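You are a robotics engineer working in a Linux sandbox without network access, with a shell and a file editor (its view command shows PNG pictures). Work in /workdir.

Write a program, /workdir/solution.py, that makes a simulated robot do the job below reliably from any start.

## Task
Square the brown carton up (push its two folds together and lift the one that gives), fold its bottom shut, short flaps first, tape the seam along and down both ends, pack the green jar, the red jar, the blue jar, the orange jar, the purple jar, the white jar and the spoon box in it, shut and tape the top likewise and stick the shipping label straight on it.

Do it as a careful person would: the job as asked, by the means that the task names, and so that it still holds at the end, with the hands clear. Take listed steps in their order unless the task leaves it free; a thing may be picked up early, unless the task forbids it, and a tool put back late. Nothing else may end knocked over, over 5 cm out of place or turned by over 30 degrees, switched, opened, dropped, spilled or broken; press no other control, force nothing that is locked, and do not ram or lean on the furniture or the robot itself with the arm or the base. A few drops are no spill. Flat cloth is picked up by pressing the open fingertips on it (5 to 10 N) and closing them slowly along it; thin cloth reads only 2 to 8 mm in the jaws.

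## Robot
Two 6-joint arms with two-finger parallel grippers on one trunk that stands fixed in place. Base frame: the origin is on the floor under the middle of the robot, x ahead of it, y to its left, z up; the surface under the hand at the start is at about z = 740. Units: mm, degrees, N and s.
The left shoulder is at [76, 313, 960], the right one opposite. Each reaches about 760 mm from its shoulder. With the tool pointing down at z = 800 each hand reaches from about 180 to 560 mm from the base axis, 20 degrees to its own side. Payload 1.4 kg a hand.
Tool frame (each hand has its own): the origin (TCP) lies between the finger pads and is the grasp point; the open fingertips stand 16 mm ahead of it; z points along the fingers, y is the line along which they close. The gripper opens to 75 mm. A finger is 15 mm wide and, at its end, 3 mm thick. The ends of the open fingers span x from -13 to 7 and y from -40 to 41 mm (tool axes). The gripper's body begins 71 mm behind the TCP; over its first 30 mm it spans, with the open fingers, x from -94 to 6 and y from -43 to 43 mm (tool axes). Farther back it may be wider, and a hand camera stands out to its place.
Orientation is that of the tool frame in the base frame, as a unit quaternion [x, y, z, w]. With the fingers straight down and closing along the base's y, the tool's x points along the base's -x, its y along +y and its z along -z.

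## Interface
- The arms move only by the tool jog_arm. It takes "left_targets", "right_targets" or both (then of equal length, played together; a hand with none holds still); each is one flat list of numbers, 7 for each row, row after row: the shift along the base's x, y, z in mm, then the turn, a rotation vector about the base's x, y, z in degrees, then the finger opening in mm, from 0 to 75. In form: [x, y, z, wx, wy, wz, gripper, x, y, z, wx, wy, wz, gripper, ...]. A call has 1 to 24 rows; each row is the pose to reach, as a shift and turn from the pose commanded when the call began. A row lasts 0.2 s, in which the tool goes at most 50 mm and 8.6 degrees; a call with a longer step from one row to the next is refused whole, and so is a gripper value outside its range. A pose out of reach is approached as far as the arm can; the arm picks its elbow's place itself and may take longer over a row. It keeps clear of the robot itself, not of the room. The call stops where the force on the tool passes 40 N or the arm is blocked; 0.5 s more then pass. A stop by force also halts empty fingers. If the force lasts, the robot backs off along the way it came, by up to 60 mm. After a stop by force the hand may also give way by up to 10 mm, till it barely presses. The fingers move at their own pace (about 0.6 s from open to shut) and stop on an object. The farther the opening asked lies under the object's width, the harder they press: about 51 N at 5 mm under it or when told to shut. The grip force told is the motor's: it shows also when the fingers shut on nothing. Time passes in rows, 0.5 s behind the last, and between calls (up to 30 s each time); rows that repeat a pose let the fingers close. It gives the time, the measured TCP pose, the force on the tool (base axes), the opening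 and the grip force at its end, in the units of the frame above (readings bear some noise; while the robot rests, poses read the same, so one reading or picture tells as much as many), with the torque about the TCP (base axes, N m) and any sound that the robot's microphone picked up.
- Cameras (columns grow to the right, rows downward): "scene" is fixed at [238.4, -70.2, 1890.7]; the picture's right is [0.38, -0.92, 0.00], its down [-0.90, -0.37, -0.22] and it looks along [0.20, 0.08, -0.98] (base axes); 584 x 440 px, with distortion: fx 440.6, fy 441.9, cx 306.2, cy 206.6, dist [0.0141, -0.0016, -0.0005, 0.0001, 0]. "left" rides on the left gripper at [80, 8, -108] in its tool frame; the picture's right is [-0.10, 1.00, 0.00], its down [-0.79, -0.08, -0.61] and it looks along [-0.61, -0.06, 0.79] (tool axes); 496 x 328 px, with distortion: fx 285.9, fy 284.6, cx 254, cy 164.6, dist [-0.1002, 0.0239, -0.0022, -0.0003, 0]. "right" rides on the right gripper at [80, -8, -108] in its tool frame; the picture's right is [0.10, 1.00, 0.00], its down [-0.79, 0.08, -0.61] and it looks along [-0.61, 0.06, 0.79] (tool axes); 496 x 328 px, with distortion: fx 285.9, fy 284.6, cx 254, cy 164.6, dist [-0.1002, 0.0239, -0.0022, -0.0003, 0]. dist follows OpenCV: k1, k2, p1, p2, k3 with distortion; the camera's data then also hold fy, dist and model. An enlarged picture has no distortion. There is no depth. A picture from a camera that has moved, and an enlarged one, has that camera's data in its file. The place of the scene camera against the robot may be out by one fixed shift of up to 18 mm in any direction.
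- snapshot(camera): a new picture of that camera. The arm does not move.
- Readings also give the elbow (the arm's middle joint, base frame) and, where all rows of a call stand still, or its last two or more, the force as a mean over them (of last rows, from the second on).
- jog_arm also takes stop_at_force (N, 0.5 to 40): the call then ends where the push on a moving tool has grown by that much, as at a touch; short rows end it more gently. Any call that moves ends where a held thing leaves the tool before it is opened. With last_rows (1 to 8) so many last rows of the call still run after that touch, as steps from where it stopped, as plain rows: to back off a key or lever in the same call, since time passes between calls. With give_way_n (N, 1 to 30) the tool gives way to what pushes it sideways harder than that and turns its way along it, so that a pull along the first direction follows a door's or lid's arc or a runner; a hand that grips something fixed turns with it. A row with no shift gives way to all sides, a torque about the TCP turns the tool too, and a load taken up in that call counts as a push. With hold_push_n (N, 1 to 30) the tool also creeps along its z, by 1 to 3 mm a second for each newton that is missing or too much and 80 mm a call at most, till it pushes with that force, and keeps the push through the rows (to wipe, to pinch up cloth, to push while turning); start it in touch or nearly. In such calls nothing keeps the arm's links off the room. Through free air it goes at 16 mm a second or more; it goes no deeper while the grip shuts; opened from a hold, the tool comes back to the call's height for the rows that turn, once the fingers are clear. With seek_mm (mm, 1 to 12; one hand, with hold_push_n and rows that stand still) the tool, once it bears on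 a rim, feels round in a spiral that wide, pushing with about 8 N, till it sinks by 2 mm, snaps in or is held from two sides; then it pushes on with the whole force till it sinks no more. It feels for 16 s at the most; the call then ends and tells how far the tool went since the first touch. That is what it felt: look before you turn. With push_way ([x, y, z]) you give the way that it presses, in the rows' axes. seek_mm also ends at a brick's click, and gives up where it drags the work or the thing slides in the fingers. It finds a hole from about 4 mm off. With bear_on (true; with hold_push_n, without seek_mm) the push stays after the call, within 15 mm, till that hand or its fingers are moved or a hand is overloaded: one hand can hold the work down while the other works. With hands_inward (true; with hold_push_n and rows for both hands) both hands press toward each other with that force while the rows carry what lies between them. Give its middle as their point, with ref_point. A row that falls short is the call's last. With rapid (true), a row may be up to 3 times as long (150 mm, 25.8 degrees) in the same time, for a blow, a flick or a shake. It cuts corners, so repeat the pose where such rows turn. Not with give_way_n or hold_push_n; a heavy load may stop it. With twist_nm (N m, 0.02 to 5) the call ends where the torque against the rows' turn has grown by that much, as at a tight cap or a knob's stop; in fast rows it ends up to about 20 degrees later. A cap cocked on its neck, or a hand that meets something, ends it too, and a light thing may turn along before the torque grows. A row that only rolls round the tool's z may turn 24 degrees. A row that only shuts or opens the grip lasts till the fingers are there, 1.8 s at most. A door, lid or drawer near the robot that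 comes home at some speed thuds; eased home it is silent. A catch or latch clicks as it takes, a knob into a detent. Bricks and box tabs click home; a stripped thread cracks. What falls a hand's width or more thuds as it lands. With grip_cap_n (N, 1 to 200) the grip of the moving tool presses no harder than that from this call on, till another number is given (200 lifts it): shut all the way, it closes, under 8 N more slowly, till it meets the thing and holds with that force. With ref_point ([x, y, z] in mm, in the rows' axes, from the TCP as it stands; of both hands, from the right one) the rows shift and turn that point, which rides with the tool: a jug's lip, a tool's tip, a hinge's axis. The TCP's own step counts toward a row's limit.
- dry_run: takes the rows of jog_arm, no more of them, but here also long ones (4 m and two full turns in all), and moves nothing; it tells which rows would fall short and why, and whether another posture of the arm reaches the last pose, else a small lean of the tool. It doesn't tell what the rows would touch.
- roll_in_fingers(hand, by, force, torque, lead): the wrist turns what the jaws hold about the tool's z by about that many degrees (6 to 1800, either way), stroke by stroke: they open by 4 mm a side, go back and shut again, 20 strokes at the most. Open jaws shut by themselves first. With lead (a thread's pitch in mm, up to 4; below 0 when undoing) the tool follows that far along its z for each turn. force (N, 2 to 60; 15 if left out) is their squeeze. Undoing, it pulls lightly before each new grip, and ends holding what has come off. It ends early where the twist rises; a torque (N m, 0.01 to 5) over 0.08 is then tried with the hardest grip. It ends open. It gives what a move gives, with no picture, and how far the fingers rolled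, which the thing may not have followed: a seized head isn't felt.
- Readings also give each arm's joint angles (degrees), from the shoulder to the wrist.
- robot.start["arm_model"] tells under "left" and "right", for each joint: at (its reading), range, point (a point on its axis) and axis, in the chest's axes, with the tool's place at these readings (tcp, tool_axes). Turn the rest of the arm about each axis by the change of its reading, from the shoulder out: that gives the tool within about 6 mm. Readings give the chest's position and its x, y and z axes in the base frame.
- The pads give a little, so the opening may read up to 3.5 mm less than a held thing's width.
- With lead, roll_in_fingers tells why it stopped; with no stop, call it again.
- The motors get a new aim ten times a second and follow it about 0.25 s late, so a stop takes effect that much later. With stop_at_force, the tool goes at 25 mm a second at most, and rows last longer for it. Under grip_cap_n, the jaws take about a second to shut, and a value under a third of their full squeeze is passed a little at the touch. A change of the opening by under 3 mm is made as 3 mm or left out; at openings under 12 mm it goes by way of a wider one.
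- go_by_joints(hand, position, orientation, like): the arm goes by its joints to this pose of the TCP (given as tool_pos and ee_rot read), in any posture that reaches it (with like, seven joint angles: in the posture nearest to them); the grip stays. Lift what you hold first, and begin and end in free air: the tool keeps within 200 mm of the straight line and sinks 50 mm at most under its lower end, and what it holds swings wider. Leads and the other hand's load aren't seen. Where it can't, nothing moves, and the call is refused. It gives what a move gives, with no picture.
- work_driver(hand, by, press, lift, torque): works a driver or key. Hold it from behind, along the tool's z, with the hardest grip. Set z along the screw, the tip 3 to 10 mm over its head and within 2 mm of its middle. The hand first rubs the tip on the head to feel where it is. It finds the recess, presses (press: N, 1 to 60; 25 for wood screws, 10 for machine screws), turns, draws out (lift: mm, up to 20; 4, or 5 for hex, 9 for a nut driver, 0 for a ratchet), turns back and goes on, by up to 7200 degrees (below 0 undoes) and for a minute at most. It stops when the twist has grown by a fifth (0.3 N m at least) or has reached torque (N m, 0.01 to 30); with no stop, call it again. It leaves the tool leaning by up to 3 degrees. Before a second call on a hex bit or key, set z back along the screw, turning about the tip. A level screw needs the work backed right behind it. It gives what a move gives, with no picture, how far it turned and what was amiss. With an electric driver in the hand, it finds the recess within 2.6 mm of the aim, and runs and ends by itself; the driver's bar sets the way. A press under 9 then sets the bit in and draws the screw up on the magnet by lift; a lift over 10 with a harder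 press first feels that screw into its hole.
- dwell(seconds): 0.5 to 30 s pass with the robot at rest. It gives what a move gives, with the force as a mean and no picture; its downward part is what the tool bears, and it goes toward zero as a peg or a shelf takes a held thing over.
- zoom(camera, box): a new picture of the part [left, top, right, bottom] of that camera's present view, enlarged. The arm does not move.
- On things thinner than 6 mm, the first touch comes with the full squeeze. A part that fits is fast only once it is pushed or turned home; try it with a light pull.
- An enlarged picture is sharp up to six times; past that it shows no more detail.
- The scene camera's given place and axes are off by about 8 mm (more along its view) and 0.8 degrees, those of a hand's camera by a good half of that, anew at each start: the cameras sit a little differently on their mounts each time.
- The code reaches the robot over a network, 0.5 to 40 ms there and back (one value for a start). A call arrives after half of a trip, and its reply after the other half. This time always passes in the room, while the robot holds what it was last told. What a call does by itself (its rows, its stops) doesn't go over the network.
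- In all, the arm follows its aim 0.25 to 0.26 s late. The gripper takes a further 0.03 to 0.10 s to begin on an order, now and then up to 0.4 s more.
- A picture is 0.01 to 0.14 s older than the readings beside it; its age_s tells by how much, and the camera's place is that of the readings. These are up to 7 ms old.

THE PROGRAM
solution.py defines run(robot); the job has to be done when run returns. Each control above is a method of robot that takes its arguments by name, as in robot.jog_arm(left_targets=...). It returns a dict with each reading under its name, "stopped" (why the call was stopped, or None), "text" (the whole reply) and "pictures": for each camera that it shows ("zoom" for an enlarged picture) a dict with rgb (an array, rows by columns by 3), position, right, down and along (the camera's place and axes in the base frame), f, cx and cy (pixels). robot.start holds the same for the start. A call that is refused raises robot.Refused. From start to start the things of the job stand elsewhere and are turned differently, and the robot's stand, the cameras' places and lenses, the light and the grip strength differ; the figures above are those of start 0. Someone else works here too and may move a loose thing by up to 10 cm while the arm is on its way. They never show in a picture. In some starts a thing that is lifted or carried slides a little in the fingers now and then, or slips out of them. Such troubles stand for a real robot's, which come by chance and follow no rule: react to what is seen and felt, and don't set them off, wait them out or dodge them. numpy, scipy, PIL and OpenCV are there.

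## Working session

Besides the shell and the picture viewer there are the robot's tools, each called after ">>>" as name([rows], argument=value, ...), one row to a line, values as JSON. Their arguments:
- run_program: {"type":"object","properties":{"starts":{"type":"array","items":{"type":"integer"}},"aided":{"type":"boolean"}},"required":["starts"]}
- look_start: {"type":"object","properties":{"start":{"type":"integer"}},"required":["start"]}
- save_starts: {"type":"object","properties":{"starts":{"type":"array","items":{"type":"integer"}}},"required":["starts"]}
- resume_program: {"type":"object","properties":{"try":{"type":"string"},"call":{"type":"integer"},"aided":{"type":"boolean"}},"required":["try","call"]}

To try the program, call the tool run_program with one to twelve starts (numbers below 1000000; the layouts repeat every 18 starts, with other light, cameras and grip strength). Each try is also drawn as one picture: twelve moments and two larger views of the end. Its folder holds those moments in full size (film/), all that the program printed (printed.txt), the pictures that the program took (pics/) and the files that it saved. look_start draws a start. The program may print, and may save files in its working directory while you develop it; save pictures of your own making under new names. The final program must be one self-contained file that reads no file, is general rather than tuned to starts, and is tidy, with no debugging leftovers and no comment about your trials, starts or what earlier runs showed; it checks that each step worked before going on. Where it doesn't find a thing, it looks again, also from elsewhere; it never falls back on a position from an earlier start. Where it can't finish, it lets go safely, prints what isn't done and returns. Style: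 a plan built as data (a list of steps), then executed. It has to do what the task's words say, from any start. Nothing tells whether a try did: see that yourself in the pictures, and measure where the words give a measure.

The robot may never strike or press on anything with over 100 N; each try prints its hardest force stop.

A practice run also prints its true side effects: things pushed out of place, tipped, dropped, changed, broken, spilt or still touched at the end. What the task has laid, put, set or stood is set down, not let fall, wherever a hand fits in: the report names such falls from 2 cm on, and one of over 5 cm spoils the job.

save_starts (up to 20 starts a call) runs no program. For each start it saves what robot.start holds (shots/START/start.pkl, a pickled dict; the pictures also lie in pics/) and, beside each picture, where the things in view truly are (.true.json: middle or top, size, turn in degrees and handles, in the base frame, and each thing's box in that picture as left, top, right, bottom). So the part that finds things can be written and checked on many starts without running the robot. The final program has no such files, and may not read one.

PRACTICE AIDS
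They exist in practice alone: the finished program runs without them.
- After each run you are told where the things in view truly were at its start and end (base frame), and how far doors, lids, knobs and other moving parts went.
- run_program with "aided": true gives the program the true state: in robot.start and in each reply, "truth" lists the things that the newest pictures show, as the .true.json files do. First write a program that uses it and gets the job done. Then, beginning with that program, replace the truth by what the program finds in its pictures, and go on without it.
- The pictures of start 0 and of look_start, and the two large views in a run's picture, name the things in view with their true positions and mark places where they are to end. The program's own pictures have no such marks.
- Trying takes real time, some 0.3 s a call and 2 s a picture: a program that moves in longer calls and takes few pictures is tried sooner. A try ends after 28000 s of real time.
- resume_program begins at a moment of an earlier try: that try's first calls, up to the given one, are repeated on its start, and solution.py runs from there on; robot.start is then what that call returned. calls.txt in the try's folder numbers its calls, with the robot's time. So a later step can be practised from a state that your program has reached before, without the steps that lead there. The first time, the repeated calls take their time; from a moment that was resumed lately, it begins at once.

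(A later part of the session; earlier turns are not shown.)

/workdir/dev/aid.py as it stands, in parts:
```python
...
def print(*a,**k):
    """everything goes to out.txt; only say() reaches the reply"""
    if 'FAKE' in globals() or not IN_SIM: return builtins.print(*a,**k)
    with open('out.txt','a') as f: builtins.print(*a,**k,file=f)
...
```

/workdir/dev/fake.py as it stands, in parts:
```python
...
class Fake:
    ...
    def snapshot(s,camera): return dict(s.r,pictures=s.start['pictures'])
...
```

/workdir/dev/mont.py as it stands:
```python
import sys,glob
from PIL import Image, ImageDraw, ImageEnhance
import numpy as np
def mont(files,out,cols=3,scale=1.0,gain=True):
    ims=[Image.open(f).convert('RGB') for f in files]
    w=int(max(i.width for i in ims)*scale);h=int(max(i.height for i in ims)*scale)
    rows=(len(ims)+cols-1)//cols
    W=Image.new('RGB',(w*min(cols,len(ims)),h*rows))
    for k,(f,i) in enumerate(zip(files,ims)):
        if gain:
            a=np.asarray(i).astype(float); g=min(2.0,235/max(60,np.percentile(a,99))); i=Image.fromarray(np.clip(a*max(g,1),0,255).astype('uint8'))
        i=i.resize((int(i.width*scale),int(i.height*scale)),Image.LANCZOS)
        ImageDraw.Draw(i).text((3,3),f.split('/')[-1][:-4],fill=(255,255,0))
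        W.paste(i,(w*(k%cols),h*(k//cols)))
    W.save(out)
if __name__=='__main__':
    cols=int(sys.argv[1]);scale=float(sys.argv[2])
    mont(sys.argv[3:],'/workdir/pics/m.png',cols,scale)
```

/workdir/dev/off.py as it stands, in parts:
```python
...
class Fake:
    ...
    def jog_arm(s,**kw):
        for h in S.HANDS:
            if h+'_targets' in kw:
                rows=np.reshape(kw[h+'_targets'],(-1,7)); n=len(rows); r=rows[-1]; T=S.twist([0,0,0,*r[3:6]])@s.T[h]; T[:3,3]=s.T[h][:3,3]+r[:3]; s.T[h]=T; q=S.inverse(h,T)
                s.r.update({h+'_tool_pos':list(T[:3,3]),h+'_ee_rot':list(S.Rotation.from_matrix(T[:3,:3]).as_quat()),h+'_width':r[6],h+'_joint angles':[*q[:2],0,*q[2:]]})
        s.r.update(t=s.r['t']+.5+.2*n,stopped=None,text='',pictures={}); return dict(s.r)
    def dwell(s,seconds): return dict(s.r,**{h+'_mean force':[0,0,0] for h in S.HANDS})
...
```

View /workdir/runs/071_start112/film.png

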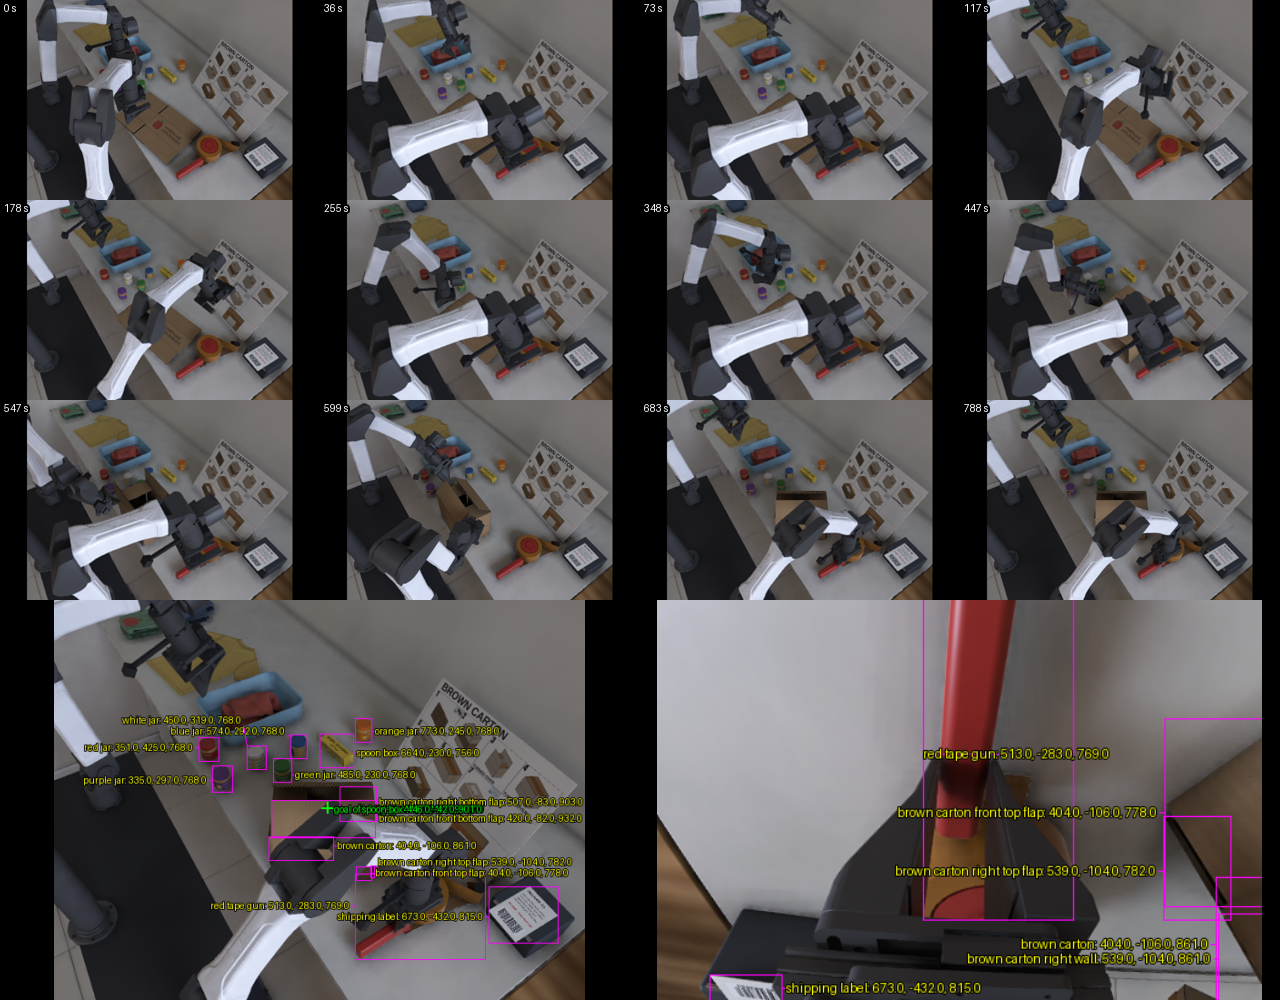

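View /workdir/runs/071_start121/film.png

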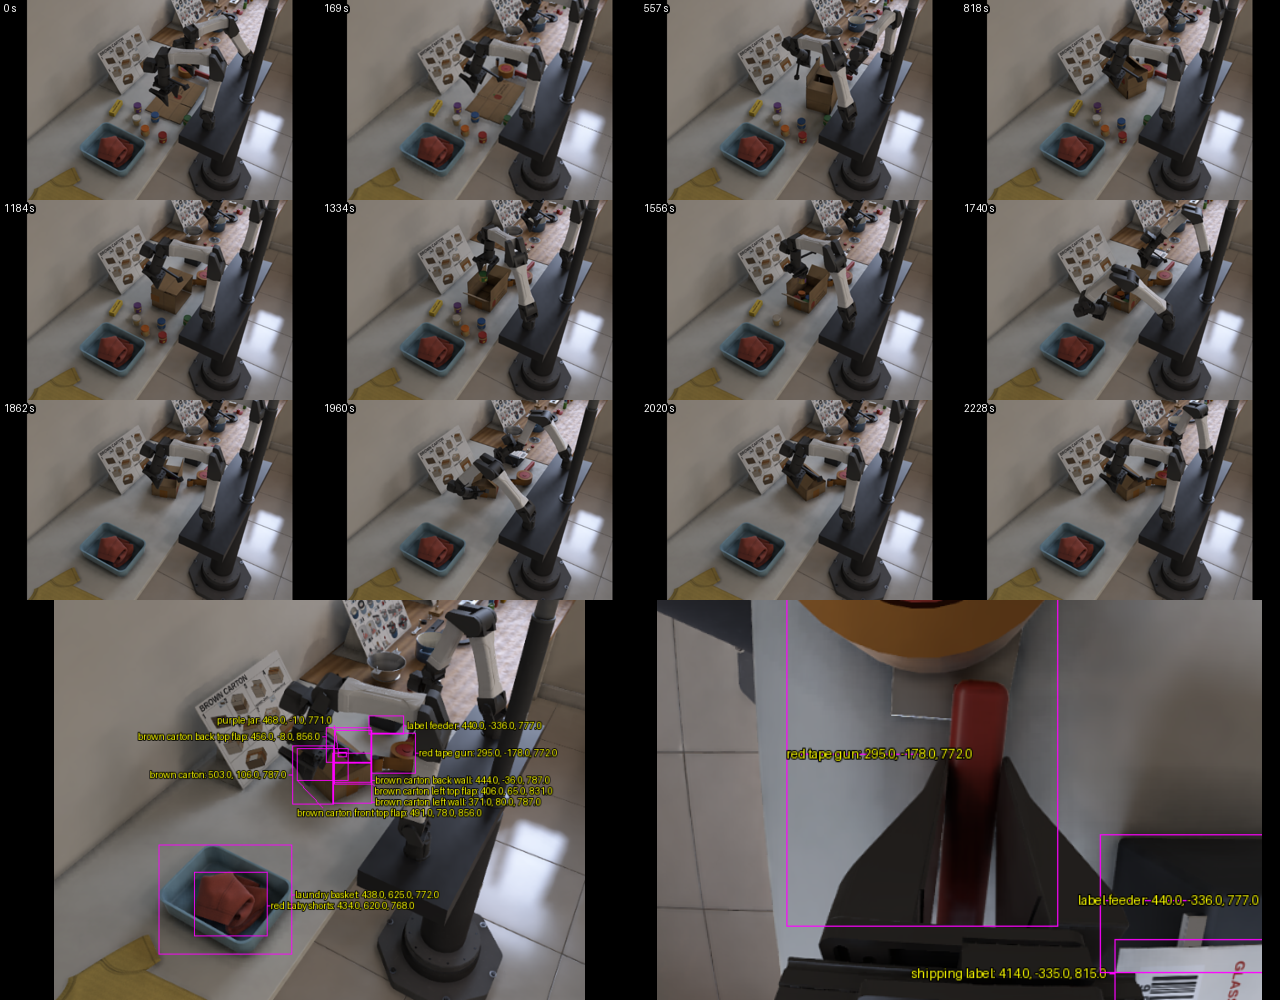

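```bash
cd /workdir; ls runs/071_start121/pics | grep png | sort -n | tail -12 | tr '\n' ' '; awk '$1>915 && $1<975 {printf "%s:%s:%s ", $1,$2,substr($4,1,4)}' runs/071_start121/calls.txt; echo; cat runs/071_start112/pics/403_right.json | head -c 1200
```

```text
945_scene.png 952_scene.png 955_left.png 959_right.png 964_scene.png 971_scene.png 974_left.png 978_right.png 982_right.png 985_right.png 989_right.png 994_scene.png 916:1987.7:snap 917:1992.5:jog_ 918:2000.2:jog_ 919:2006.9:jog_ 920:2007.6:jog_ 921:2007.6:snap 922:2009.5:jog_ 923:2011.2:jog_ 924:2012.1:jog_ 925:2013.7:jog_ 926:2016.7:jog_ 927:2019.8:jog_ 928:2019.8:snap 929:2024.7:jog_ 930:2025.7:dwel 931:2025.7:snap 932:2030.5:jog_ 933:2033.1:jog_ 934:2034.1:dwel 935:2034.1:snap 936:2036.7:jog_ 937:2040.0:jog_ 938:2041.0:dwel 939:2041.0:snap 940:2043.1:jog_ 941:2044.1:dwel 942:2044.1:snap 943:2046.2:jog_ 944:2049.7:jog_ 945:2050.7:dwel 946:2050.7:snap 947:2052.7:jog_ 948:2054.4:jog_ 949:2056.6:jog_ 950:2060.2:jog_ 951:2060.2:snap 952:2063.5:jog_ 953:2064.6:dwel 954:2070.3:jog_ 955:2073.1:jog_ 956:2076.0:jog_ 957:2079.8:jog_ 958:2081.5:jog_ 959:2083.1:jog_ 960:2085.6:jog_ 961:2091.1:jog_ 962:2091.8:jog_ 963:2093.0:jog_ 964:2095.3:jog_ 965:2096.8:jog_ 966:2098.3:jog_ 967:2099.5:jog_ 968:2100.7:jog_ 969:2101.8:jog_ 970:2104.1:jog_ 971:2105.6:jog_ 972:2107.4:jog_ 973:2108.5:jog_ 974:2109.7:jog_ 
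{"position": [357.2, -302.9, 942.9], "right": [-0.1147, 0.9933, -0.0162], "down": [0.774, 0.0995, 0.6253], "along": [0.6227, 0.0592, -0.7802], "f": 285.9, "cx": 254.0, "cy": 164.6, "fy": 284.6, "dist": [-0.1002, 0.0239, -0.0022, -0.0003, 0], "model": "radial", "age_s": 0.032}
```

```bash
cd /workdir; grep -H "held [a-z ]* \[[-0-9 ]*\]\[" runs/06[4-9]_*/out.txt runs/070_*/out.txt | sed 's/runs.//; s/.out.txt//; s/:.*\[\([0-9]*\)\] held/ \1/' | python3 -c "
import sys,re
n=0
for l in sys.stdin:
    v=[list(map(int,x.split())) for x in re.findall(r'\[([-0-9 ]+)\]',l)]; n+=1
    if max(map(abs,v[0]))>4 or max(map(abs,v[1]))>9: print(l.strip())
print(n)
"; grep -h "held [a-z ]* \[[-0-9 ]*\]\[" runs/070_start90/out.txt | cut -c1-100;  grep -h -A1 "held carried \[[-0-9 ]*\]\[" runs/070_*/out.txt runs/069_*/out.txt | grep down | cut -c1-90 | sed 's/.*p\[/[/' | tr '\n' ' '
```

```text
064_start23 450 carried [6 1 -2][5 1 6] w 22.0
064_start24 911 lifted [-2 0 -5][-2 0 -5] w 21.9
064_start24 919 at start [0 -1 -5][1 -2 -4] w 21.9
064_start25 549 at start [2 -2 -5][3 -3 -3] w 21.9
064_start25 1172 carried [-5 -3 -1][-4 -3 -2] w 21.9
069_start75 533 at start [3 -2 2][3 -3 -10] w 21.8
069_start75 545 carried [0 1 3][1 2 -10] w 21.8
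069_start82 528 at start [5 -4 2][5 -4 2] w 21.8
069_start87 808 at start [0 -3 2][0 -3 -12] w 21.8
069_start87 820 carried [0 1 1][-1 1 -12] w 21.8
069_start87 920 carried [-1 1 -5][0 0 -0] w 21.8
069_start87 1581 carried [6 1 0][6 1 -10] w 21.8
069_start87 1623 at start [6 -2 0][7 -2 2] w 21.8
069_start87 1664 carried [9 2 -1][10 1 -3] w 21.8
308
[358] held lifted [-3 1 -2][-2 0 -3] w 21.8
[361] held carried [-2 3 -1][-1 2 -3] w 21.8
[380] held lifted [-1 1 -2][-0 1 -2] w 21.8
[392] held at start [2 -4 -1][3 -4 -0] w 21.8
[430] held carried [1 1 -2][3 1 4] w 21.8
[970] held lifted [-2 1 -1][-1 1 -1] w 21.8
[978] held at start [0 -2 0][1 -4 1] w 21.8
[1021] held carried [-1 2 -0][-0 1 -2] w 21.8
[1100] held lifted [-2 3 -1][-1 2 -1] w 21.8
[1103] held carried [-3 -0 -1][-2 -1 -2] w 21.8
[322 -288 752] e[2 0 2] F[ 0.2 -1.7 -6.2] w22 [321 -286 753] e[-0 2 3] F[ 0.3  1.3 -3.9] w22 [323 -284 752] e[-0 3 2] F[ 0.1  0.3 -2. ] w22 [443 -199 752] e[3 -1 2] F[-0.6  0.3 -4.5] w22 [411 -369 752] e[1 1 2] F[-0.2 -1.2 -3.7] w22 [412 -367 753] e[1 2 3] F[ 0.2  1.  -2.7] w22 [414 -366 754] e[1 3 4] F[ 0.5  0.8 -3.6] w22 [493 -281 752] e[1 0 2] F[-0.6  0.2 -3. ] w22 [349 -489 752] e[1 -0 2] F[-0.6 -0.7 -3.6] w22 [351 -488 751] e[1 1 1] F[-0.6 -0.1  0.1] w22 [351 -486 752] e[1 2 2] F[-0.4  0.1 -1. ] w22 [446 -387 753] e[-0 1 3] F[-0.6 -0.2 -3.2] w22 [387 -441 752] e[1 0 2] F[-0.5 -0.7 -3.2] w22 [390 -439 753] e[3 1 3] F[-0.7 -0.4 -0.8] w22 [392 -438 753] e[1 -0 3] F[ 2.6  2.  -5.2] w22 [488 -344 753] e[1 -0 3] F[-0.6  0.2 -5.2] w22 [431 -497 752] e[2 0 2] F[-0.4 -0.9 -3.2] w22 [430 -497 752] e[1 1 2] F[ 1.1  0.9 -2.8] w22 [437 -495 752] e[0 1 2] F[ 0.6  0.6 -2. ] w22 [443 -404 751] e[2 -1 1] F[-0.5  0.1 -1.7] w22 [418 -400 751] e[1 -1 1] F[-0.4 -0.3 -1.5] w22 [420 -400 752] e[1 -0 2] F[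 0.2  0.5 -1.9] w22 [298 -287 752] e[1 2 2] F[-0.1 -1.8 -7.2] w22 [298 -288 752] e[-0 0 2] F[  1.9   5.6 -10.4] w22 [300 -287 751] e[0 1 1] F[ 0.7  1.7 -4.3] w22 [310 -196 752] e[1 -1 2] F[-0.8  0.2 -4.6] w22 [336 -281 753] e[1 1 3] F[ 0.3 -1.9 -8.6] w22 [336 -281 752] e[0 0 2] F[ 1.6  3.  -6. ] w22 [337 -278 752] e[1 2 2] F[ 0.3  0.3 -1.8] w22 [358 -190 751] e[4 1 1] F[-0.7  0.2 -3.2] w22 [417 -398 753] e[2 0 3] F[-0.6 -0.6 -3.9] w22 [299 -355 752] e[1 1 2] F[  0.4  -3.2 -12.3] w22 [297 -349 754] e[-0 3 4] F[ 0.1  1.4 -4.2] w22 [296 -350 753] e[-2 1 3] F[ 0.1  1.5 -3.8] w22 [298 -288 751] e[0 0 1] F[ 0.1 -1.  -3.5] w22 [301 -275 760] e[3 12 10] F[-0.3 -0.1 -9.2] w22 [305 -269 756] e[1 7 6] F[-0.3 -0.7 -5.2] w22 [308 -269 752] e[-0 1 2] F[ 0.4  1.6 -3.1] w22 [309 -196 752] e[1 -0 2] F[-0.6 -0.1 -3.8] w22 [422 -388 752] e[2 -1 2] F[-0.3 -0.5 -1.8] w22 [423 -388 752] e[1 0 2] F[ 1.1  1.2 -3.7] w22 [425 -387 753] e[1 1 3] F[ 1.6  1.8 -4.9] w22 [439 -294 752] e[3 0 2] F[-0.7  0.2 -3.8] w22 [332 -275 751] e[2 1 1] F[-0.1 -1.3 -5.4] w22 [334 -276 753] e[2 0 3] F[ 0.7  3.  -5.5] w22 [336 -275 751] e[1 1 1] F[-0.4 -0.2 -0.8] w22 [360 -188 751] e[2 -2 1] F[-0.8  0.2 -3.3] w22 [320 -289 751] e[1 1 1] F[ 0.2 -1.5 -4.7] w22 [319 -284 753] e[-1 3 3] F[ 0.1  0.9 -3.2] w22 [349 -490 752] e[1 -0 2] F[-0.7 -0.7 -3.6] w22 [397 -564 754] e[1 1 4] F[ 1.2  0.7 -3.6] w22 [398 -561 752] e[1 1 2] F[ 0.2 -0.  -1.6] w22 [410 -552 763] e[11 7 13] F[-1.8 -1.3 -6.7] w22 [416 -556 753] e[2 2 3] F[-0.5 -0.1 -1.1] w22 [421 -556 761] e[3 1 11] F[  8.7   4.9 -14.9] w22 [437 -545 760] e[6 14 10] F[-11.4  -5.    8.2] w22 [442 -543 755] e[1 3 5] F[-0.8  0.4 -0.5] w22 [433 -484 753] e[1 1 3] F[-0.7 -1.2 -4.6] w22 [436 -483 760] e[5 2 10] F[  7.1   5.1 -13.2] w22 [437 -482 760] e[3 2 10] F[  8.7   5.7 -15.4]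 w22 [444 -479 755] e[3 3 5] F[-0.2 -0.  -2.7] w22 [447 -388 752] e[1 -0 2] F[-0.6  0.1 -2.4] w22 [387 -439 752] e[1 0 2] F[-0.6 -0.5 -2.9] w22 [389 -439 753] e[3 1 3] F[ 1.4  0.5 -3.4] w22 [392 -440 753] e[2 0 3] F[ 2.2  1.7 -4.6] w22 [489 -342 753] e[2 1 3] F[-0.6  0.3 -5. ] w22 
```

```bash
cd /workdir; cat > solution.py <<'E'
import numpy as np
def run(robot):
    def rep(tag):
        r=robot.snapshot(camera='right'); d=robot.dwell(seconds=0.6)
        g=[t for t in r.get('truth',[]) if 'gun' in t['name']]
        print(tag,d['right_tool_pos'],d['right_mean force'],d['right_width'],[(t['centre'],t['handles'],t['yaw'],t['tilt']) for t in g])
    rep('start')
    r=robot.jog_arm(right_targets=[0,0,-15,0,0,0,0, 0,0,-30,0,0,0,0, 0,0,-30,0,0,0,0]); rep('high')
    rows=[x for k in (1,2,3,4,5,6,7,8,8) for x in (0,0,-5*k,0,0,0,0)]
    r=robot.jog_arm(right_targets=rows,stop_at_force=22); print(r['text'][:900]); rep('stop')
    for k in range(6):
        r=robot.jog_arm(right_targets=[0,0,-4,0,0,0,0]); rep(k)
E
```

```text
(no output)
```

>>> resume_program(try="071_start112", call=374, aided=true)

```text
start 112: the program ran to its end; ended at 678 s after 26 calls; force stops 0; side effects: tape gun is still touched; picture: runs/072_start112/film.png
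truly, at the start (base frame, mm): brown carton middle [415.0, 54.0, 742.0], turned -78.0 degrees; green jar middle [485.0, 230.0, 768.0], turned -31.0 degrees; brown carton inside top [377.0, 46.0, 818.0], turned -78.0 degrees; red jar middle [351.0, 425.0, 768.0], turned -67.0 degrees; blue jar middle [574.0, 292.0, 768.0], turned 163.0 degrees; orange jar middle [773.0, 245.0, 768.0], turned 43.0 degrees; purple jar middle [373.0, 234.0, 768.0], turned -100.0 degrees; white jar middle [450.0, 319.0, 768.0], turned 18.0 degrees; spoon box middle [664.0, 230.0, 756.0], turned -86.0 degrees; shipping label middle [673.0, -432.0, 815.0], turned -95.0 degrees; brown carton front bottom flap middle [334.0, 37.0, 742.0], turned to 0.0 degrees (shut 90.0, open 0.0); brown carton back bottom flap middle [365.0, -110.0, 751.0], turned to 0.0 degrees (shut 90.0, open 0.0); brown carton left bottom flap middle [330.0, 72.0, 748.0], turned to 0.0 degrees (shut 90.0, open 0.0); brown carton right bottom flap middle [376.0, -143.0, 744.0], turned to -0.0 degrees (shut 90.0, open 0.0); brown carton left wall middle [408.0, 89.0, 748.0], turned to 2.0 degrees (shut 90.0, open 0.0); brown carton back wall middle [447.0, -92.0, 751.0], turned to 178.0 degrees (shut 90.0, open 0.0)
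truly, at the end (base frame, mm): brown carton middle [404.0, -106.0, 861.0], turned -33.0 degrees; green jar middle [485.0, 230.0, 768.0], turned -31.0 degrees; red jar middle [351.0, 425.0, 768.0], turned -67.0 degrees; blue jar middle [574.0, 292.0, 768.0], turned 163.0 degrees; orange jar middle [773.0, 245.0, 768.0], turned 43.0 degrees; purple jar middle [335.0, 297.0, 768.0], turned 20.0 degrees; white jar middle [450.0, 319.0, 768.0], turned 18.0 degrees; spoon box middle [664.0, 230.0, 756.0], turned -86.0 degrees; shipping label middle [673.0, -432.0, 815.0], turned -95.0 degrees; red tape gun middle [510.0, -277.0, 773.0], turned 0.0 degrees; brown carton front top flap middle [404.0, -106.0, 778.0], turned to 0.0 degrees (shut 90.0, open 0.0); brown carton right top flap middle [539.0, -104.0, 782.0], turned to -0.0 degrees (shut 90.0, open 0.0); brown carton right wall middle [539.0, -104.0, 861.0], turned to 90.2 degrees (shut 90.0, open 0.0); brown carton right bottom flap middle [507.0, -83.0, 903.0], turned to 90.8 degrees (shut 90.0, open 0.0); brown carton front bottom flap middle [420.0, -82.0, 932.0], turned to 48.4 degrees (shut 90.0, open 0.0); label feeder middle [699.0, -434.0, 777.0], turned -95.0 degrees
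truly, parts that move: brown carton front bottom flap turns from 90 (shut) to 0 (open) degrees: 0 at the start, 0 to 90.4 on the way, 48.4 at the end; brown carton back bottom flap turns from 90 (shut) to 0 (open) degrees: 0 at the start, 0 to 90.4 on the way, 48.3 at the end; brown carton left bottom flap turns from 90 (shut) to 0 (open) degrees: 0 at the start, 0 to 159.6 on the way, 89.1 at the end; brown carton right bottom flap turns from 90 (shut) to 0 (open) degrees: -0 at the start, -0 to 162.4 on the way, 90.8 at the end; brown carton left wall turns from 90 (shut) to 0 (open) degrees: 2 at the start, 2 to 135 on the way, 90.2 at the end; brown carton back wall turns from 90 (shut) to 0 (open) degrees: 178 at the start, 45 to 178 on the way, 89.8 at the end; brown carton left top flap turns from 90 (shut) to 0 (open) degrees: 0 at the start, 0 to 0 on the way, -0 at the end; brown carton front top flap turns from 90 (shut) to 0 (open) degrees: 0 at the start, 0 to 0 on the way, 0 at the end
start [450.7, -293.7, 836.4] [0.42, 0.84, -0.91] 21.6 [([513.0, -275.0, 795.0], [[422.0, -293.0, 813.0]], 1.0, 11)]
high [450.4, -294.4, 807.2] [-0.56, 0.44, -0.5] 21.6 [([516.0, -277.0, 775.0], [[422.0, -294.0, 780.0]], 0.0, 4)]
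t: 665.4
left_tool_pos: [338.5, 349.1, 1043.2]
left_ee_rot: [-0.087, 0.98, 0.017, 0.177]
left_force: [1.2, 0.6, -0.7]
left_torque: [-0.05, 0.04, 0.0]
left_width: 75.0
left_gripper_force: 0.0
left_joint angles: [-9.9, -5.4, 0.0, 95.1, 69.8, 90.3, 0.2]
left_elbow: [55.2, 299.2, 1223.0]
right_tool_pos: [447.1, -293.6, 796.9]
right_ee_rot: [-0.014, 1.0, 0.0, 0.027]
right_force: [2.5, 1.2, 4.1]
right_torque: [-0.13, 0.11, 0.04]
right_width: 21.6
right_gripper_force: 52.7
right_joint angles: [1.0, 41.6, 0.0, 90.2, 45.1, 90.1, -0.6]
right_elbow: [255.0, -295.9, 1158.1]
right joints allow a turn about the tool's z of: [120.0, -120.0]
chest position: [-0.0, -0.0, 960.1]
chest axes: [[1.0, 0.0, 0.0], [0.0, 1.0, -0.0001], [0.0, 0.0001, 1.0]]
stopped in row 6 (right hand): the force on the tool changed by as much as was asked; the commanded pose now lies on the row's line, as far along as the tool g
stop [447.1, -293.6, 796.9] [1.99, 0.11, 4.14] 21.6 [([514.0, -277.0, 769.0], [[420.0, -294.0, 768.0]], 0.0, 1)]
0 [446.7, -293.9, 796.0] [-0.06, 0.15, 9.17] 21.6 [([513.0, -277.0, 769.0], [[420.0, -294.0, 768.0]], 0.0, 1)]
1 [446.6, -293.8, 795.0] [-0.73, -0.09, 15.81] 21.6 [([513.0, -277.0, 769.0], [[420.0, -294.0, 768.0]], 0.0, 1)]
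2 [446.4, -294.2, 794.2] [-0.44, -0.24, 22.29] 21.6 [([513.0, -277.0, 769.0], [[420.0, -294.0, 768.0]], 0.0, 1)]
3 [445.4, -294.0, 792.8] [-1.78, -0.12, 27.19] 21.6 [([513.0, -277.0, 770.0], [[420.0, -294.0, 768.0]], 0.0, 1)]
4 [442.8, -294.1, 789.9] [-1.6, 0.35, 28.99] 21.6 [([513.0, -277.0, 770.0], [[420.0, -294.0, 768.0]], 0.0, 1)]
5 [439.3, -293.8, 786.6] [-1.24, -0.36, 29.82] 21.7 [([510.0, -277.0, 773.0], [[417.0, -294.0, 763.0]], 0.0, 6)]
```

```bash
cd /workdir; cp dev/final_071.py solution.py; ls runs/071_start116/pics | grep "scene.png" | sort -n | tail -22 | tr '\n' ' '; python3 dev/mont.py 4 0.65 $(ls runs/071_start116/pics/*scene.png | sort -t/ -k4 -n | tail -19 | head -12)
```

```text
746_scene.png 767_scene.png 773_scene.png 794_scene.png 800_scene.png 811_scene.png 816_scene.png 827_scene.png 834_scene.png 845_scene.png 857_scene.png 868_scene.png 874_scene.png 887_scene.png 894_scene.png 915_scene.png 928_scene.png 941_scene.png 954_scene.png 967_scene.png 980_scene.png 993_scene.png 
```

View /workdir/pics/m.png

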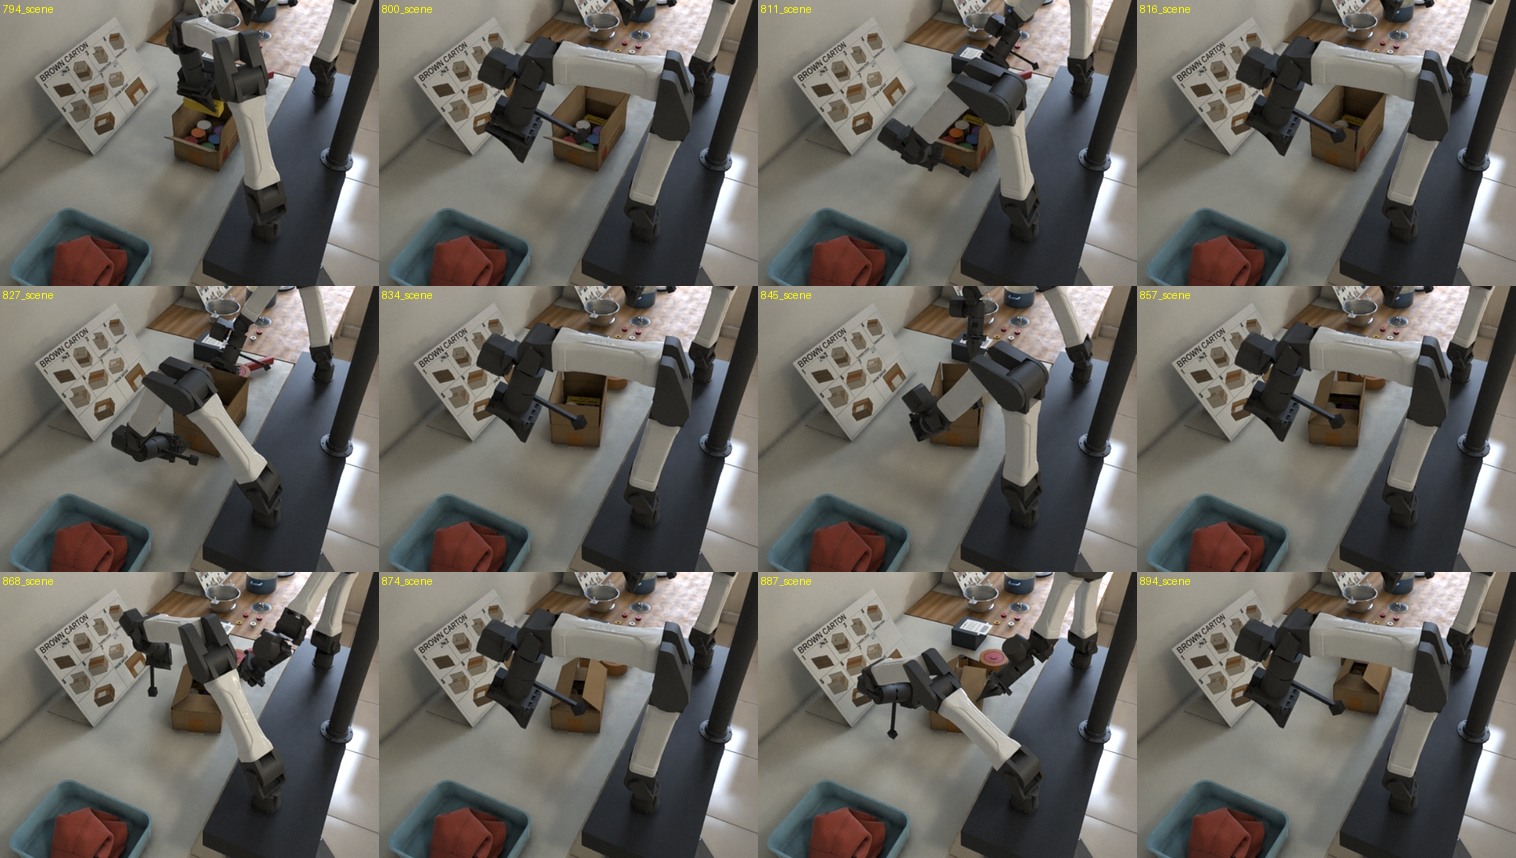

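```bash
cd /workdir; sed -n '/^def tipping_angle/,$p' src/m_fold.py
```

```text
def tipping_angle(start, goal):
    return wrap(atan2(*goal[2, 1:3]) - atan2(*start[2, 1:3]))


def turning_angle(start, goal):
    return wrap(heading(goal) - heading(start))


def hug_force(cell):
    return 12 if cell.packed else 11


def sinking(cell, boxes):
    """How far the box would reach into the table at these poses."""
    return TABLE - carried(boxes, box_outline(extent(cell.upper), extent(cell.lower)))[..., 2].min(-1)


def slides(cell):
    """A packed box is too heavy to lift, and spread flaps leave no hold high enough on it."""
    return bool(cell.packed) or min(cell.upper) < -25


def carry_way(cell, goal):
    """The poses of a carried box, and of the frame in which the hands pinch it.

    They pinch it where it will hang the right way up. A box that is tipped over may swing ahead between
    the fingertips, so they turn less than it should.
    """
    tipping, up, shares = tipping_angle(cell.box, goal), goal[2, :3], np.linspace(0, 1, 5)
    rim = 5 if slides(cell) else 27 if (cell.upper if up[2] > 0 else cell.lower)[0] > 20 else 34
    pinch = shift(up * vec(0, 45, rim) + abs(up[1]) * (extent(cell.upper) - extent(cell.lower)) / 7 * Z)
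    landing = place(goal) + np.cross(Z, along(goal, X)) * tipping / 7.5
    flight = (shift(np.linspace(place(cell.box), landing, 5)) @ rot(Z, shares * turning_angle(cell.box, goal))
              @ shift(-place(cell.box)) @ cell.box @ rot(X, shares * tipping))
    swung = flight @ pinch @ rot(X, tipping * shares * vec(-0.15, 0, 0.25)[:, None]) @ inv(pinch)
    flight = shift(0, 0, sinking(cell, swung).max(0) + (0 if slides(cell) else 18 - abs(tipping) / 12)) @ flight
    boxes = np.array([cell.box, *flight, goal])
    return boxes, boxes @ pinch @ rot(X, -0.15 * tipping * np.r_[0, shares, 1])


def hug_options(cell, hand, side, boxes, pinches):
    """Ways for the edge of a hand's shut fingertips to press on this wall all along a carry.

    A sleeve that is open at both ends folds flat easily, so they press off the middle, the way that opens it.
    """
    c = choices(spin=range(0, 360, 10), tilt=(-56, -46, -32, 32, 46, 56))
    aside = 6 * (max(*cell.upper, *cell.lower) < 30) * (-1) ** (1 + side + cell.bottom_up)
    grasp = (shift((SHORT if side in LONG_FLAPS else LONG) / 2 + CARD, aside, 0) @ rot(Y, -90) @ rot(Z, c.spin)
             @ rot(X, c.tilt) @ shift(-1, -3 * np.sign(c.tilt), -TIP))
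    arm, walls, off = cell.arms[hand], pinches @ rot(Z, 90 * side), shift(18, 0, 0)
    joints = arm.joints_for(walls[::2] @ grasp)
    strained = joint_room(joints + arm.lead(joints, -hug_force(cell) * along(walls[::2], X))).min(-1)
    return cell.options(hand, np.array([walls[0] @ off, *walls, walls[-1] @ off]) @ grasp, 0,
                        np.where(strained > -2, np.maximum(0, 3 - strained) / 5, np.inf), without=['carton'],
                        touched=box_solids(np.array([boxes[0], *boxes, boxes[-1]]), cell.upper, cell.lower))


def plan_carry(cell, goal):
    """The merit of a carry, and the box's way with each hand's wall and grip.

    The hands take the end walls or, if the box stays upright, the long ones; a sliding box also off the middle.
    """
    boxes, pinches = carry_way(cell, goal)
    swept = carried(boxes, box_outline(extent(cell.upper), extent(cell.lower)))
    room, plans = gap(swept, cell.solids('table', 'carton')), []
    if (room[2:] < min(8, room[0] - 2)).any():
        return -np.inf, None
    upright = min(cell.box[2, 2], goal[2, 2]) > 0.5
    cost = max(0, 1 - room[2:].min() / 25) + abs(turning_angle(cell.box, goal) * tipping_angle(cell.box, goal)) / 9000
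    for offset, pair in itertools.product((0, -45, 45)[:3 if slides(cell) else 1], (SHORT_FLAPS, LONG_FLAPS)[:1 + upright]):
        sides, spots = sides_by_hand(boxes[3], pair), pinches @ shift(along(rot(Z, 90 * pair[0]), offset * Y))
        right = hug_options(cell, 'right', sides['right'], boxes, spots)
        score, grips = cell.pair(right and hug_options(cell, 'left', sides['left'], boxes, spots), right)
        plans.append((score - cost - abs(offset) / 200, (boxes, sides, grips)))
        if score > GOOD:
            break
    return top(plans)


def carry(cell, goal):
    """Takes the box between the fingertips of both hands to another pose on the table."""
    way, sides, grips = best(plan_carry(cell, goal))
    print('carry', I(place(goal)), I(heading(goal)), sides, [grips[h].merit.round(2) for h in HANDS])  #dbg
    for hand in HANDS:
        cell.travel(hand, grips[hand].way[0], 0)
    expect_unmoved(cell)
    cell.or_else = [cell.supposed(box=goal)]
    aims = {hand: [Aim(pose, 0, -hug_force(cell) * along(box @ rot(Z, 90 * sides[hand]), X))
                   for pose, box in zip(grips[hand].way[1:], way)] for hand in HANDS}
    cell.move(speed=12, **{hand: [Aim(aims[hand][0].pose), aims[hand][0]] for hand in HANDS})
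    cell.move(speed=18, hold=1, **{hand: aims[hand][1:-1] for hand in HANDS})
    cell.st('carried'); cell.snap('scene'); cell.ang()  #dbg
    cell.move(speed=10, hold=1, **{hand: aims[hand][-1] for hand in HANDS})
    cell.st('carried'); cell.snap('scene'); cell.ang()  #dbg
    cell.move(speed=15, **{hand: [Aim(pose) for pose in grips[hand].way[-2:]] for hand in HANDS})
    tipping = tipping_angle(cell.box, goal)
    mishaps = goal @ rot(X, (-tipping, tipping)) if abs(tipping) > 45 else []
    or_else = [cell.supposed(box=shift(0, 0, sinking(cell, pose)) @ pose) for pose in mishaps]
    cell.set_box(goal)
    cell.or_else = or_else
    cell.go_home(*HANDS)


def flap_ways(box, side, angles, offset=0, face=1, opening=0, radius=48, stances=None):
    """Ways for a fingertip to push one flap through these angles, and their costs; each begins off the flap.

    It pushes on the outer face (`face` 1) or the inner one (-1). Open fingers straddle the wall.
    """
    flaps = rot(X, -np.array([angles[0], *angles], float))
    c = stances or choices(spin=range(0, 360, 180 if opening else 30), lean=range(-30, 46, 15),
                           tilt=range(-45, 46, 15), yaw=(0,))
    finger = vec(1, np.where(c.spin < 180, 1, -1), 1)
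    edges = finger * (FINGER_EDGES + opening / 2 * Y)
    edges = edges if opening else np.concatenate([edges, edges * vec(1, -1, 1)], 1)
    skin = -CARD * (face > 0)
    poses = (shift(at(flaps, vec(offset, skin, radius))) @ rot(Z, c.yaw) @ rot(X, face * c.lean) @ rot(Y, c.tilt)
             @ rot(Z, c.spin) @ DOWN @ shift(-finger * vec(1, opening / 2, TIP)))
    local = at((inv(flaps) @ poses)[:, :, None], edges[:, None])
    sunk = np.where(local[..., 2] < FLAP, face * (local[..., 1] - skin), 0).max(-1)
    off = 16 * (np.arange(len(flaps)) == 0)[:, None]
    back = (sunk[..., None] + off) * along(flaps, Y) + off * sin(max(0, -face * angles[0])) * Y
    cost = norm(vec(c.lean, c.tilt, c.yaw)).ravel() / 300 + sunk.max(-1) / 60
    return hinge(box, side) @ shift(-face * back) @ poses, cost


def flap_options(cell, hand, poses, opening, cost, moving, own):
    """The feasible ones of such ways, with the flaps `moving` by them, the hand's `own` among these."""
    solids = box_solids(cell.box, [moving.get(side, angle) for side, angle in enumerate(cell.upper)])[:8]
    return cell.options(hand, poses, opening, cost, without=['carton'], pushed=[solids[side] for side in own],
                        touched=[solid for side, solid in enumerate(solids) if side not in own])


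def sides_by_hand(box, sides):
    """Which of two opposite flaps each hand takes."""
    left_first = place(hinge(box, sides[0]))[1] > place(hinge(box, sides[1]))[1]
    return dict(zip(HANDS, sides if left_first else sides[::-1]))


Fold = namedtuple('Fold', 'pair angles rest face opening radius')
OVERFOLD_SHORT = Fold(SHORT_FLAPS, (15, 30, 50, 70, 90, 110, 130, 145, 160), 88, 1, 62, 46)
SHUT_LONG = Fold(LONG_FLAPS, (8, 16, 25, 38, 52, 64, 77, 90), 49, 1, 0, 62)
SPREAD_SHORT = Fold(SHORT_FLAPS, (-15, -35, -55, -75, -95), -50, -1, 0, 55)
RAISE_SHORT = Fold(SHORT_FLAPS, (-35, -15, 5, 22, 40), 4, 1, 0, 55)
TUCK_SHORT = Fold(SHORT_FLAPS, (15, 40, 65, 85, 96), 90, 1, 0, 55)


def fold_angles(cell, fold):
    """The angles of a fold, beginning where the flap stands that has the longer way."""
    behind = fold.face * min(fold.face * cell.upper[side] for side in fold.pair)
    return np.r_[behind, fold.face * np.maximum(fold.face * np.array(fold.angles), fold.face * behind + 2)]


def folded(cell, fold):
    """How the upper flaps should stand after a fold."""
    return [fold.rest if side in fold.pair else angle for side, angle in enumerate(cell.upper)]


def fold_parts(cell, fold):
    """Each hand's side and its part in a fold.

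    Uneven short flaps would push the box away, so the hand at the one that is ahead only backs its wall up.
    """
    angles = fold_angles(cell, fold)
    return {hand: (side, Fold([], 0 * angles, 0, 1, 0, -15) if fold is OVERFOLD_SHORT and cell.upper[side] > angles[0] + 10
                   else fold._replace(pair=[side], angles=angles))
            for hand, side in sides_by_hand(cell.box, fold.pair).items()}


def plan_flaps(cell, fold):
    """Ways for both hands to push two opposite flaps at once, in line with each other."""
    parts, plans = fold_parts(cell, fold), []
    moving = {side: np.r_[part.angles[0], part.angles] for side, part in parts.values() if part.pair}
    for offset in (0, -35, 35):
        options = {}
        for hand, (side, part) in parts.items():
            poses, cost = flap_ways(cell.box, side, part.angles, offset if side < 2 else -offset,
                                    part.face, part.opening, part.radius)
            options[hand] = flap_options(cell, hand, poses, part.opening, cost, moving, part.pair)
        score, ways = cell.pair(**options)
        plans.append((score - abs(offset) / 300, ways))
        if score > GOOD:
            break
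    return top(plans)


def flap_aims(cell, side, poses, angles):
    """The aims that take a flap through these angles; a crease resists evenly once it yields."""
    angles, rest, crease = np.array(angles, float), cell.upper[side], hinge(cell.box, side)
    radius = norm(at(inv(crease) @ poses[-1], TIP * Z)[1:])
    way = np.sign(angles[-1] - angles[0])
    bent = way * np.clip(way * (angles - rest) / (13 + abs(rest) / 2), 0, 1)
    pushes = CREASE_TORQUE * (LONG if side in LONG_FLAPS else SHORT) / radius * bent
    pushes[-1] += 4 * (side in LONG_FLAPS)
    normals = along(crease @ rot(X, -angles), Y)
    return [Aim(pose, None, push * normal) for pose, push, normal in zip(poses, pushes, normals)]


def push_flaps(cell, fold):
    """Both hands push two opposite flaps and let them spring back.

    A long flap that is well ahead of the other goes first and is held down, to keep the box in place.
    """
    parts, ways, angles = fold_parts(cell, fold), best(plan_flaps(cell, fold)), fold_angles(cell, fold)
    print('flaps', [ways[h].merit.round(2) for h in HANDS])  #dbg
    for hand in HANDS:
        cell.travel(hand, ways[hand].way[0], ways[hand].opening[0])
    expect_unmoved(cell)
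    cell.ang('before')  #dbg
    cell.or_else = [cell.supposed(upper=folded(cell, fold._replace(pair=pair)))
                    for pair in ((), fold.pair[:1], fold.pair[1:], fold.pair)]
    aims = {hand: flap_aims(cell, side, ways[hand].way[1:], part.angles) for hand, (side, part) in parts.items()}
    for hand, (side, _) in parts.items():
        if fold is SHUT_LONG and cell.upper[side] > angles[0] + 30:
            cell.move(speed=14, **{hand: [*aims.pop(hand), Aim(None, None, -10 * Z)]})
            cell.st('anchor'); cell.snap('scene'); cell.ang()  #dbg
    cell.move(speed=12, hold=6, **aims)
    cell.st('pushed'); cell.snap('scene'); cell.ang()  #dbg
    back = 1 + np.flatnonzero(fold.face * (angles - fold.rest) > -15)[::-1]
    cell.move(speed=14, **{hand: [*map(Aim, ways[hand].way[back]), Aim(shift(0, 0, 60) @ ways[hand].way[back[-1]])]
                           for hand in HANDS})
    for _, part in parts.values():
        cell.set_box(upper=folded(cell, part))
    cell.go_home(*HANDS)


# One hand can hold both short flaps: its fingertips on the far one, the roots of its fingers on the
# near one. Stages of getting there: way from the near crease, height, and the hand's lean.
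BRIDGING, BRIDGE_SPAN = ((110, 3, 30), (160, 3, 30), (162, -6, 42)), 118
TRAPPED = 6


def plan_tuck(cell):
    """Ways for one hand to bridge the short flaps, and for the other to help and then fold a long flap."""
    sides, plans = sides_by_hand(cell.box, SHORT_FLAPS), []
    angles, shutting = fold_angles(cell, TUCK_SHORT), fold_angles(cell, SHUT_LONG)
    folding = np.r_[angles[0], angles, [97] * len(BRIDGING)]
    way, height, lean = np.array(BRIDGING, float).T
    for hand, long in itertools.product(HANDS, LONG_FLAPS):
        helper, crease = OTHER[hand], hinge(cell.box, sides[hand])
        toward = np.sign(at(inv(crease), place(hinge(cell.box, long)))[0])
        c = choices(spin=(270,), lean=lean[:1], tilt=(0,), yaw=toward * np.array((-4, 0, 6, 12)))
        offset = -25 * toward - BRIDGE_SPAN * sin(c.yaw)
        poses, cost = flap_ways(cell.box, sides[hand], angles, offset, radius=55, stances=c)
        bridge = (crease @ shift(offset, way, CARD + height) @ rot(Z, c.yaw) @ rot(X, lean) @ rot(Z, c.spin)
                  @ DOWN @ shift(5, 0, -TIP))
        moving = {side: folding for side in SHORT_FLAPS}
        bridges = flap_options(cell, hand, np.concatenate([poses, bridge], 1), 0, cost, moving, SHORT_FLAPS)
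        poses, cost = flap_ways(cell.box, sides[helper], angles, -32 * toward, radius=45)
        holds = flap_options(cell, helper, poses[:, np.minimum(range(len(folding)), len(angles))], 0, cost,
                             moving, [sides[helper]])
        score, ways = cell.pair(**{hand: bridges, helper: holds})
        if ways:
            moving = {0: 90, 2: 90, long: np.r_[shutting[0], shutting]}
            poses, cost = flap_ways(cell.box, long, shutting, radius=64)
            still = cell.arms[hand].balls(ways[hand].way[-1], 0)
            apart = arms_apart(arm_balls(helper, poses[:, :TRAPPED + 1:2], 0), still).min(-1)
            cost = cost + np.where(apart > 4, np.maximum(0, 1 - apart / 25), np.inf)
            plans += [(weakest(score, push.merit), (hand, long, ways, push))
                      for push in flap_options(cell, helper, poses, 0, cost, moving, [long])[:1]]
    return top(plans)


def tuck_flaps(cell):
    """Folds the short flaps over the goods and traps them under one long flap."""
    bridger, long, ways, push = best(plan_tuck(cell))
    helper, angles = OTHER[bridger], fold_angles(cell, TUCK_SHORT)
    print('tuck', bridger, long, [w.merit.round(2) for w in (*ways.values(), push)])  #dbg
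    for hand in HANDS:
        cell.travel(hand, ways[hand].way[0], 0)
    expect_unmoved(cell)
    cell.or_else = [cell.supposed(), cell.supposed(upper=folded(cell, TUCK_SHORT._replace(rest=50)))]
    cell.move(speed=12, hold=1, **{hand: flap_aims(cell, side, ways[hand].way[1:], angles)
                                   for hand, side in sides_by_hand(cell.box, SHORT_FLAPS).items()})
    cell.st(); cell.snap('scene'); cell.ang()  #dbg
    cell.move(speed=12, hold=1, **{bridger: [Aim(pose, 0, -force * Z)
                                            for pose, force in zip(ways[bridger].way[-3:], (1, 1, 5))]})
    cell.st(); cell.snap('scene'); cell.ang()  #dbg
    cell.set_box(upper=folded(cell, TUCK_SHORT))
    cell.move(speed=14, **{helper: [Aim(None), Aim(shift(0, 0, 50) @ ways[helper].way[-1])]})
    cell.travel(helper, push.way[0])
    cell.st(); cell.snap('scene'); cell.ang()  #dbg
    aims = flap_aims(cell, long, push.way[1:], fold_angles(cell, SHUT_LONG))
    cell.move(speed=10, hold=1, **{helper: aims[:TRAPPED]})
    cell.st(); cell.snap('scene'); cell.ang()  #dbg
    cell.move(speed=14, **{bridger: [Aim(None), Aim(shift(0, 0, 100) @ ways[bridger].way[-1])]})
    cell.go_home(bridger)
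    cell.move(speed=10, hold=6, **{helper: aims[TRAPPED:]})
    cell.st(); cell.snap('scene'); cell.ang()  #dbg
    cell.move(speed=14, **{helper: [*map(Aim, push.way[:TRAPPED - 2:-1]), Aim(shift(0, 0, 60) @ push.way[TRAPPED])]})
    cell.set_box(upper=folded(cell, SHUT_LONG._replace(pair=[long])))
    cell.go_home(helper)
```

```bash
cd /workdir; ls runs/071_start116/pics | grep png | sort -n | awk -F_ '$1>872 && $1<918' | tr '\n' ' '; echo; awk '$1>836 && $1<885 {printf "%s:%s:%s ", $1,$2,substr($4,1,4)}' runs/071_start116/calls.txt; python3 dev/mont.py 3 0.85 runs/071_start116/pics/{874_scene,887_scene,894_scene}.png $(ls runs/071_start116/pics/{87[5-9],88[0-3],89[5-9],90[0-2]}_{left,right}.png 2>/dev/null | sort -t/ -k4 -n | head -3)
```

```text
874_scene.png 877_left.png 881_right.png 887_scene.png 894_scene.png 897_left.png 901_right.png 905_left.png 909_right.png 915_scene.png 
837:1790.4:jog_ 838:1798.6:jog_ 839:1800.9:jog_ 840:1800.9:snap 841:1802.6:jog_ 842:1805.1:jog_ 843:1806.0:jog_ 844:1807.6:jog_ 845:1810.9:jog_ 846:1816.5:jog_ 847:1816.5:snap 848:1818.7:jog_ 849:1819.7:dwel 850:1819.7:snap 851:1821.9:jog_ 852:1824.5:jog_ 853:1825.5:dwel 854:1825.5:snap 855:1828.1:jog_ 856:1834.3:jog_ 857:1835.3:dwel 858:1835.3:snap 859:1840.6:jog_ 860:1843.3:jog_ 861:1844.3:dwel 862:1844.3:snap 863:1846.9:jog_ 864:1878.4:jog_ 865:1879.9:jog_ 866:1881.1:jog_ 867:1882.2:jog_ 868:1882.2:snap 869:1885.5:jog_ 870:1886.5:dwel 871:1886.5:snap 872:1889.7:jog_ 873:1894.7:jog_ 874:1895.7:dwel 875:1895.7:snap 876:1900.7:jog_ 877:1932.2:jog_ 878:1933.7:jog_ 879:1935.0:jog_ 880:1936.1:jog_ 881:1936.1:snap 882:1939.4:jog_ 883:1940.4:dwel 884:1940.4:snap 
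```

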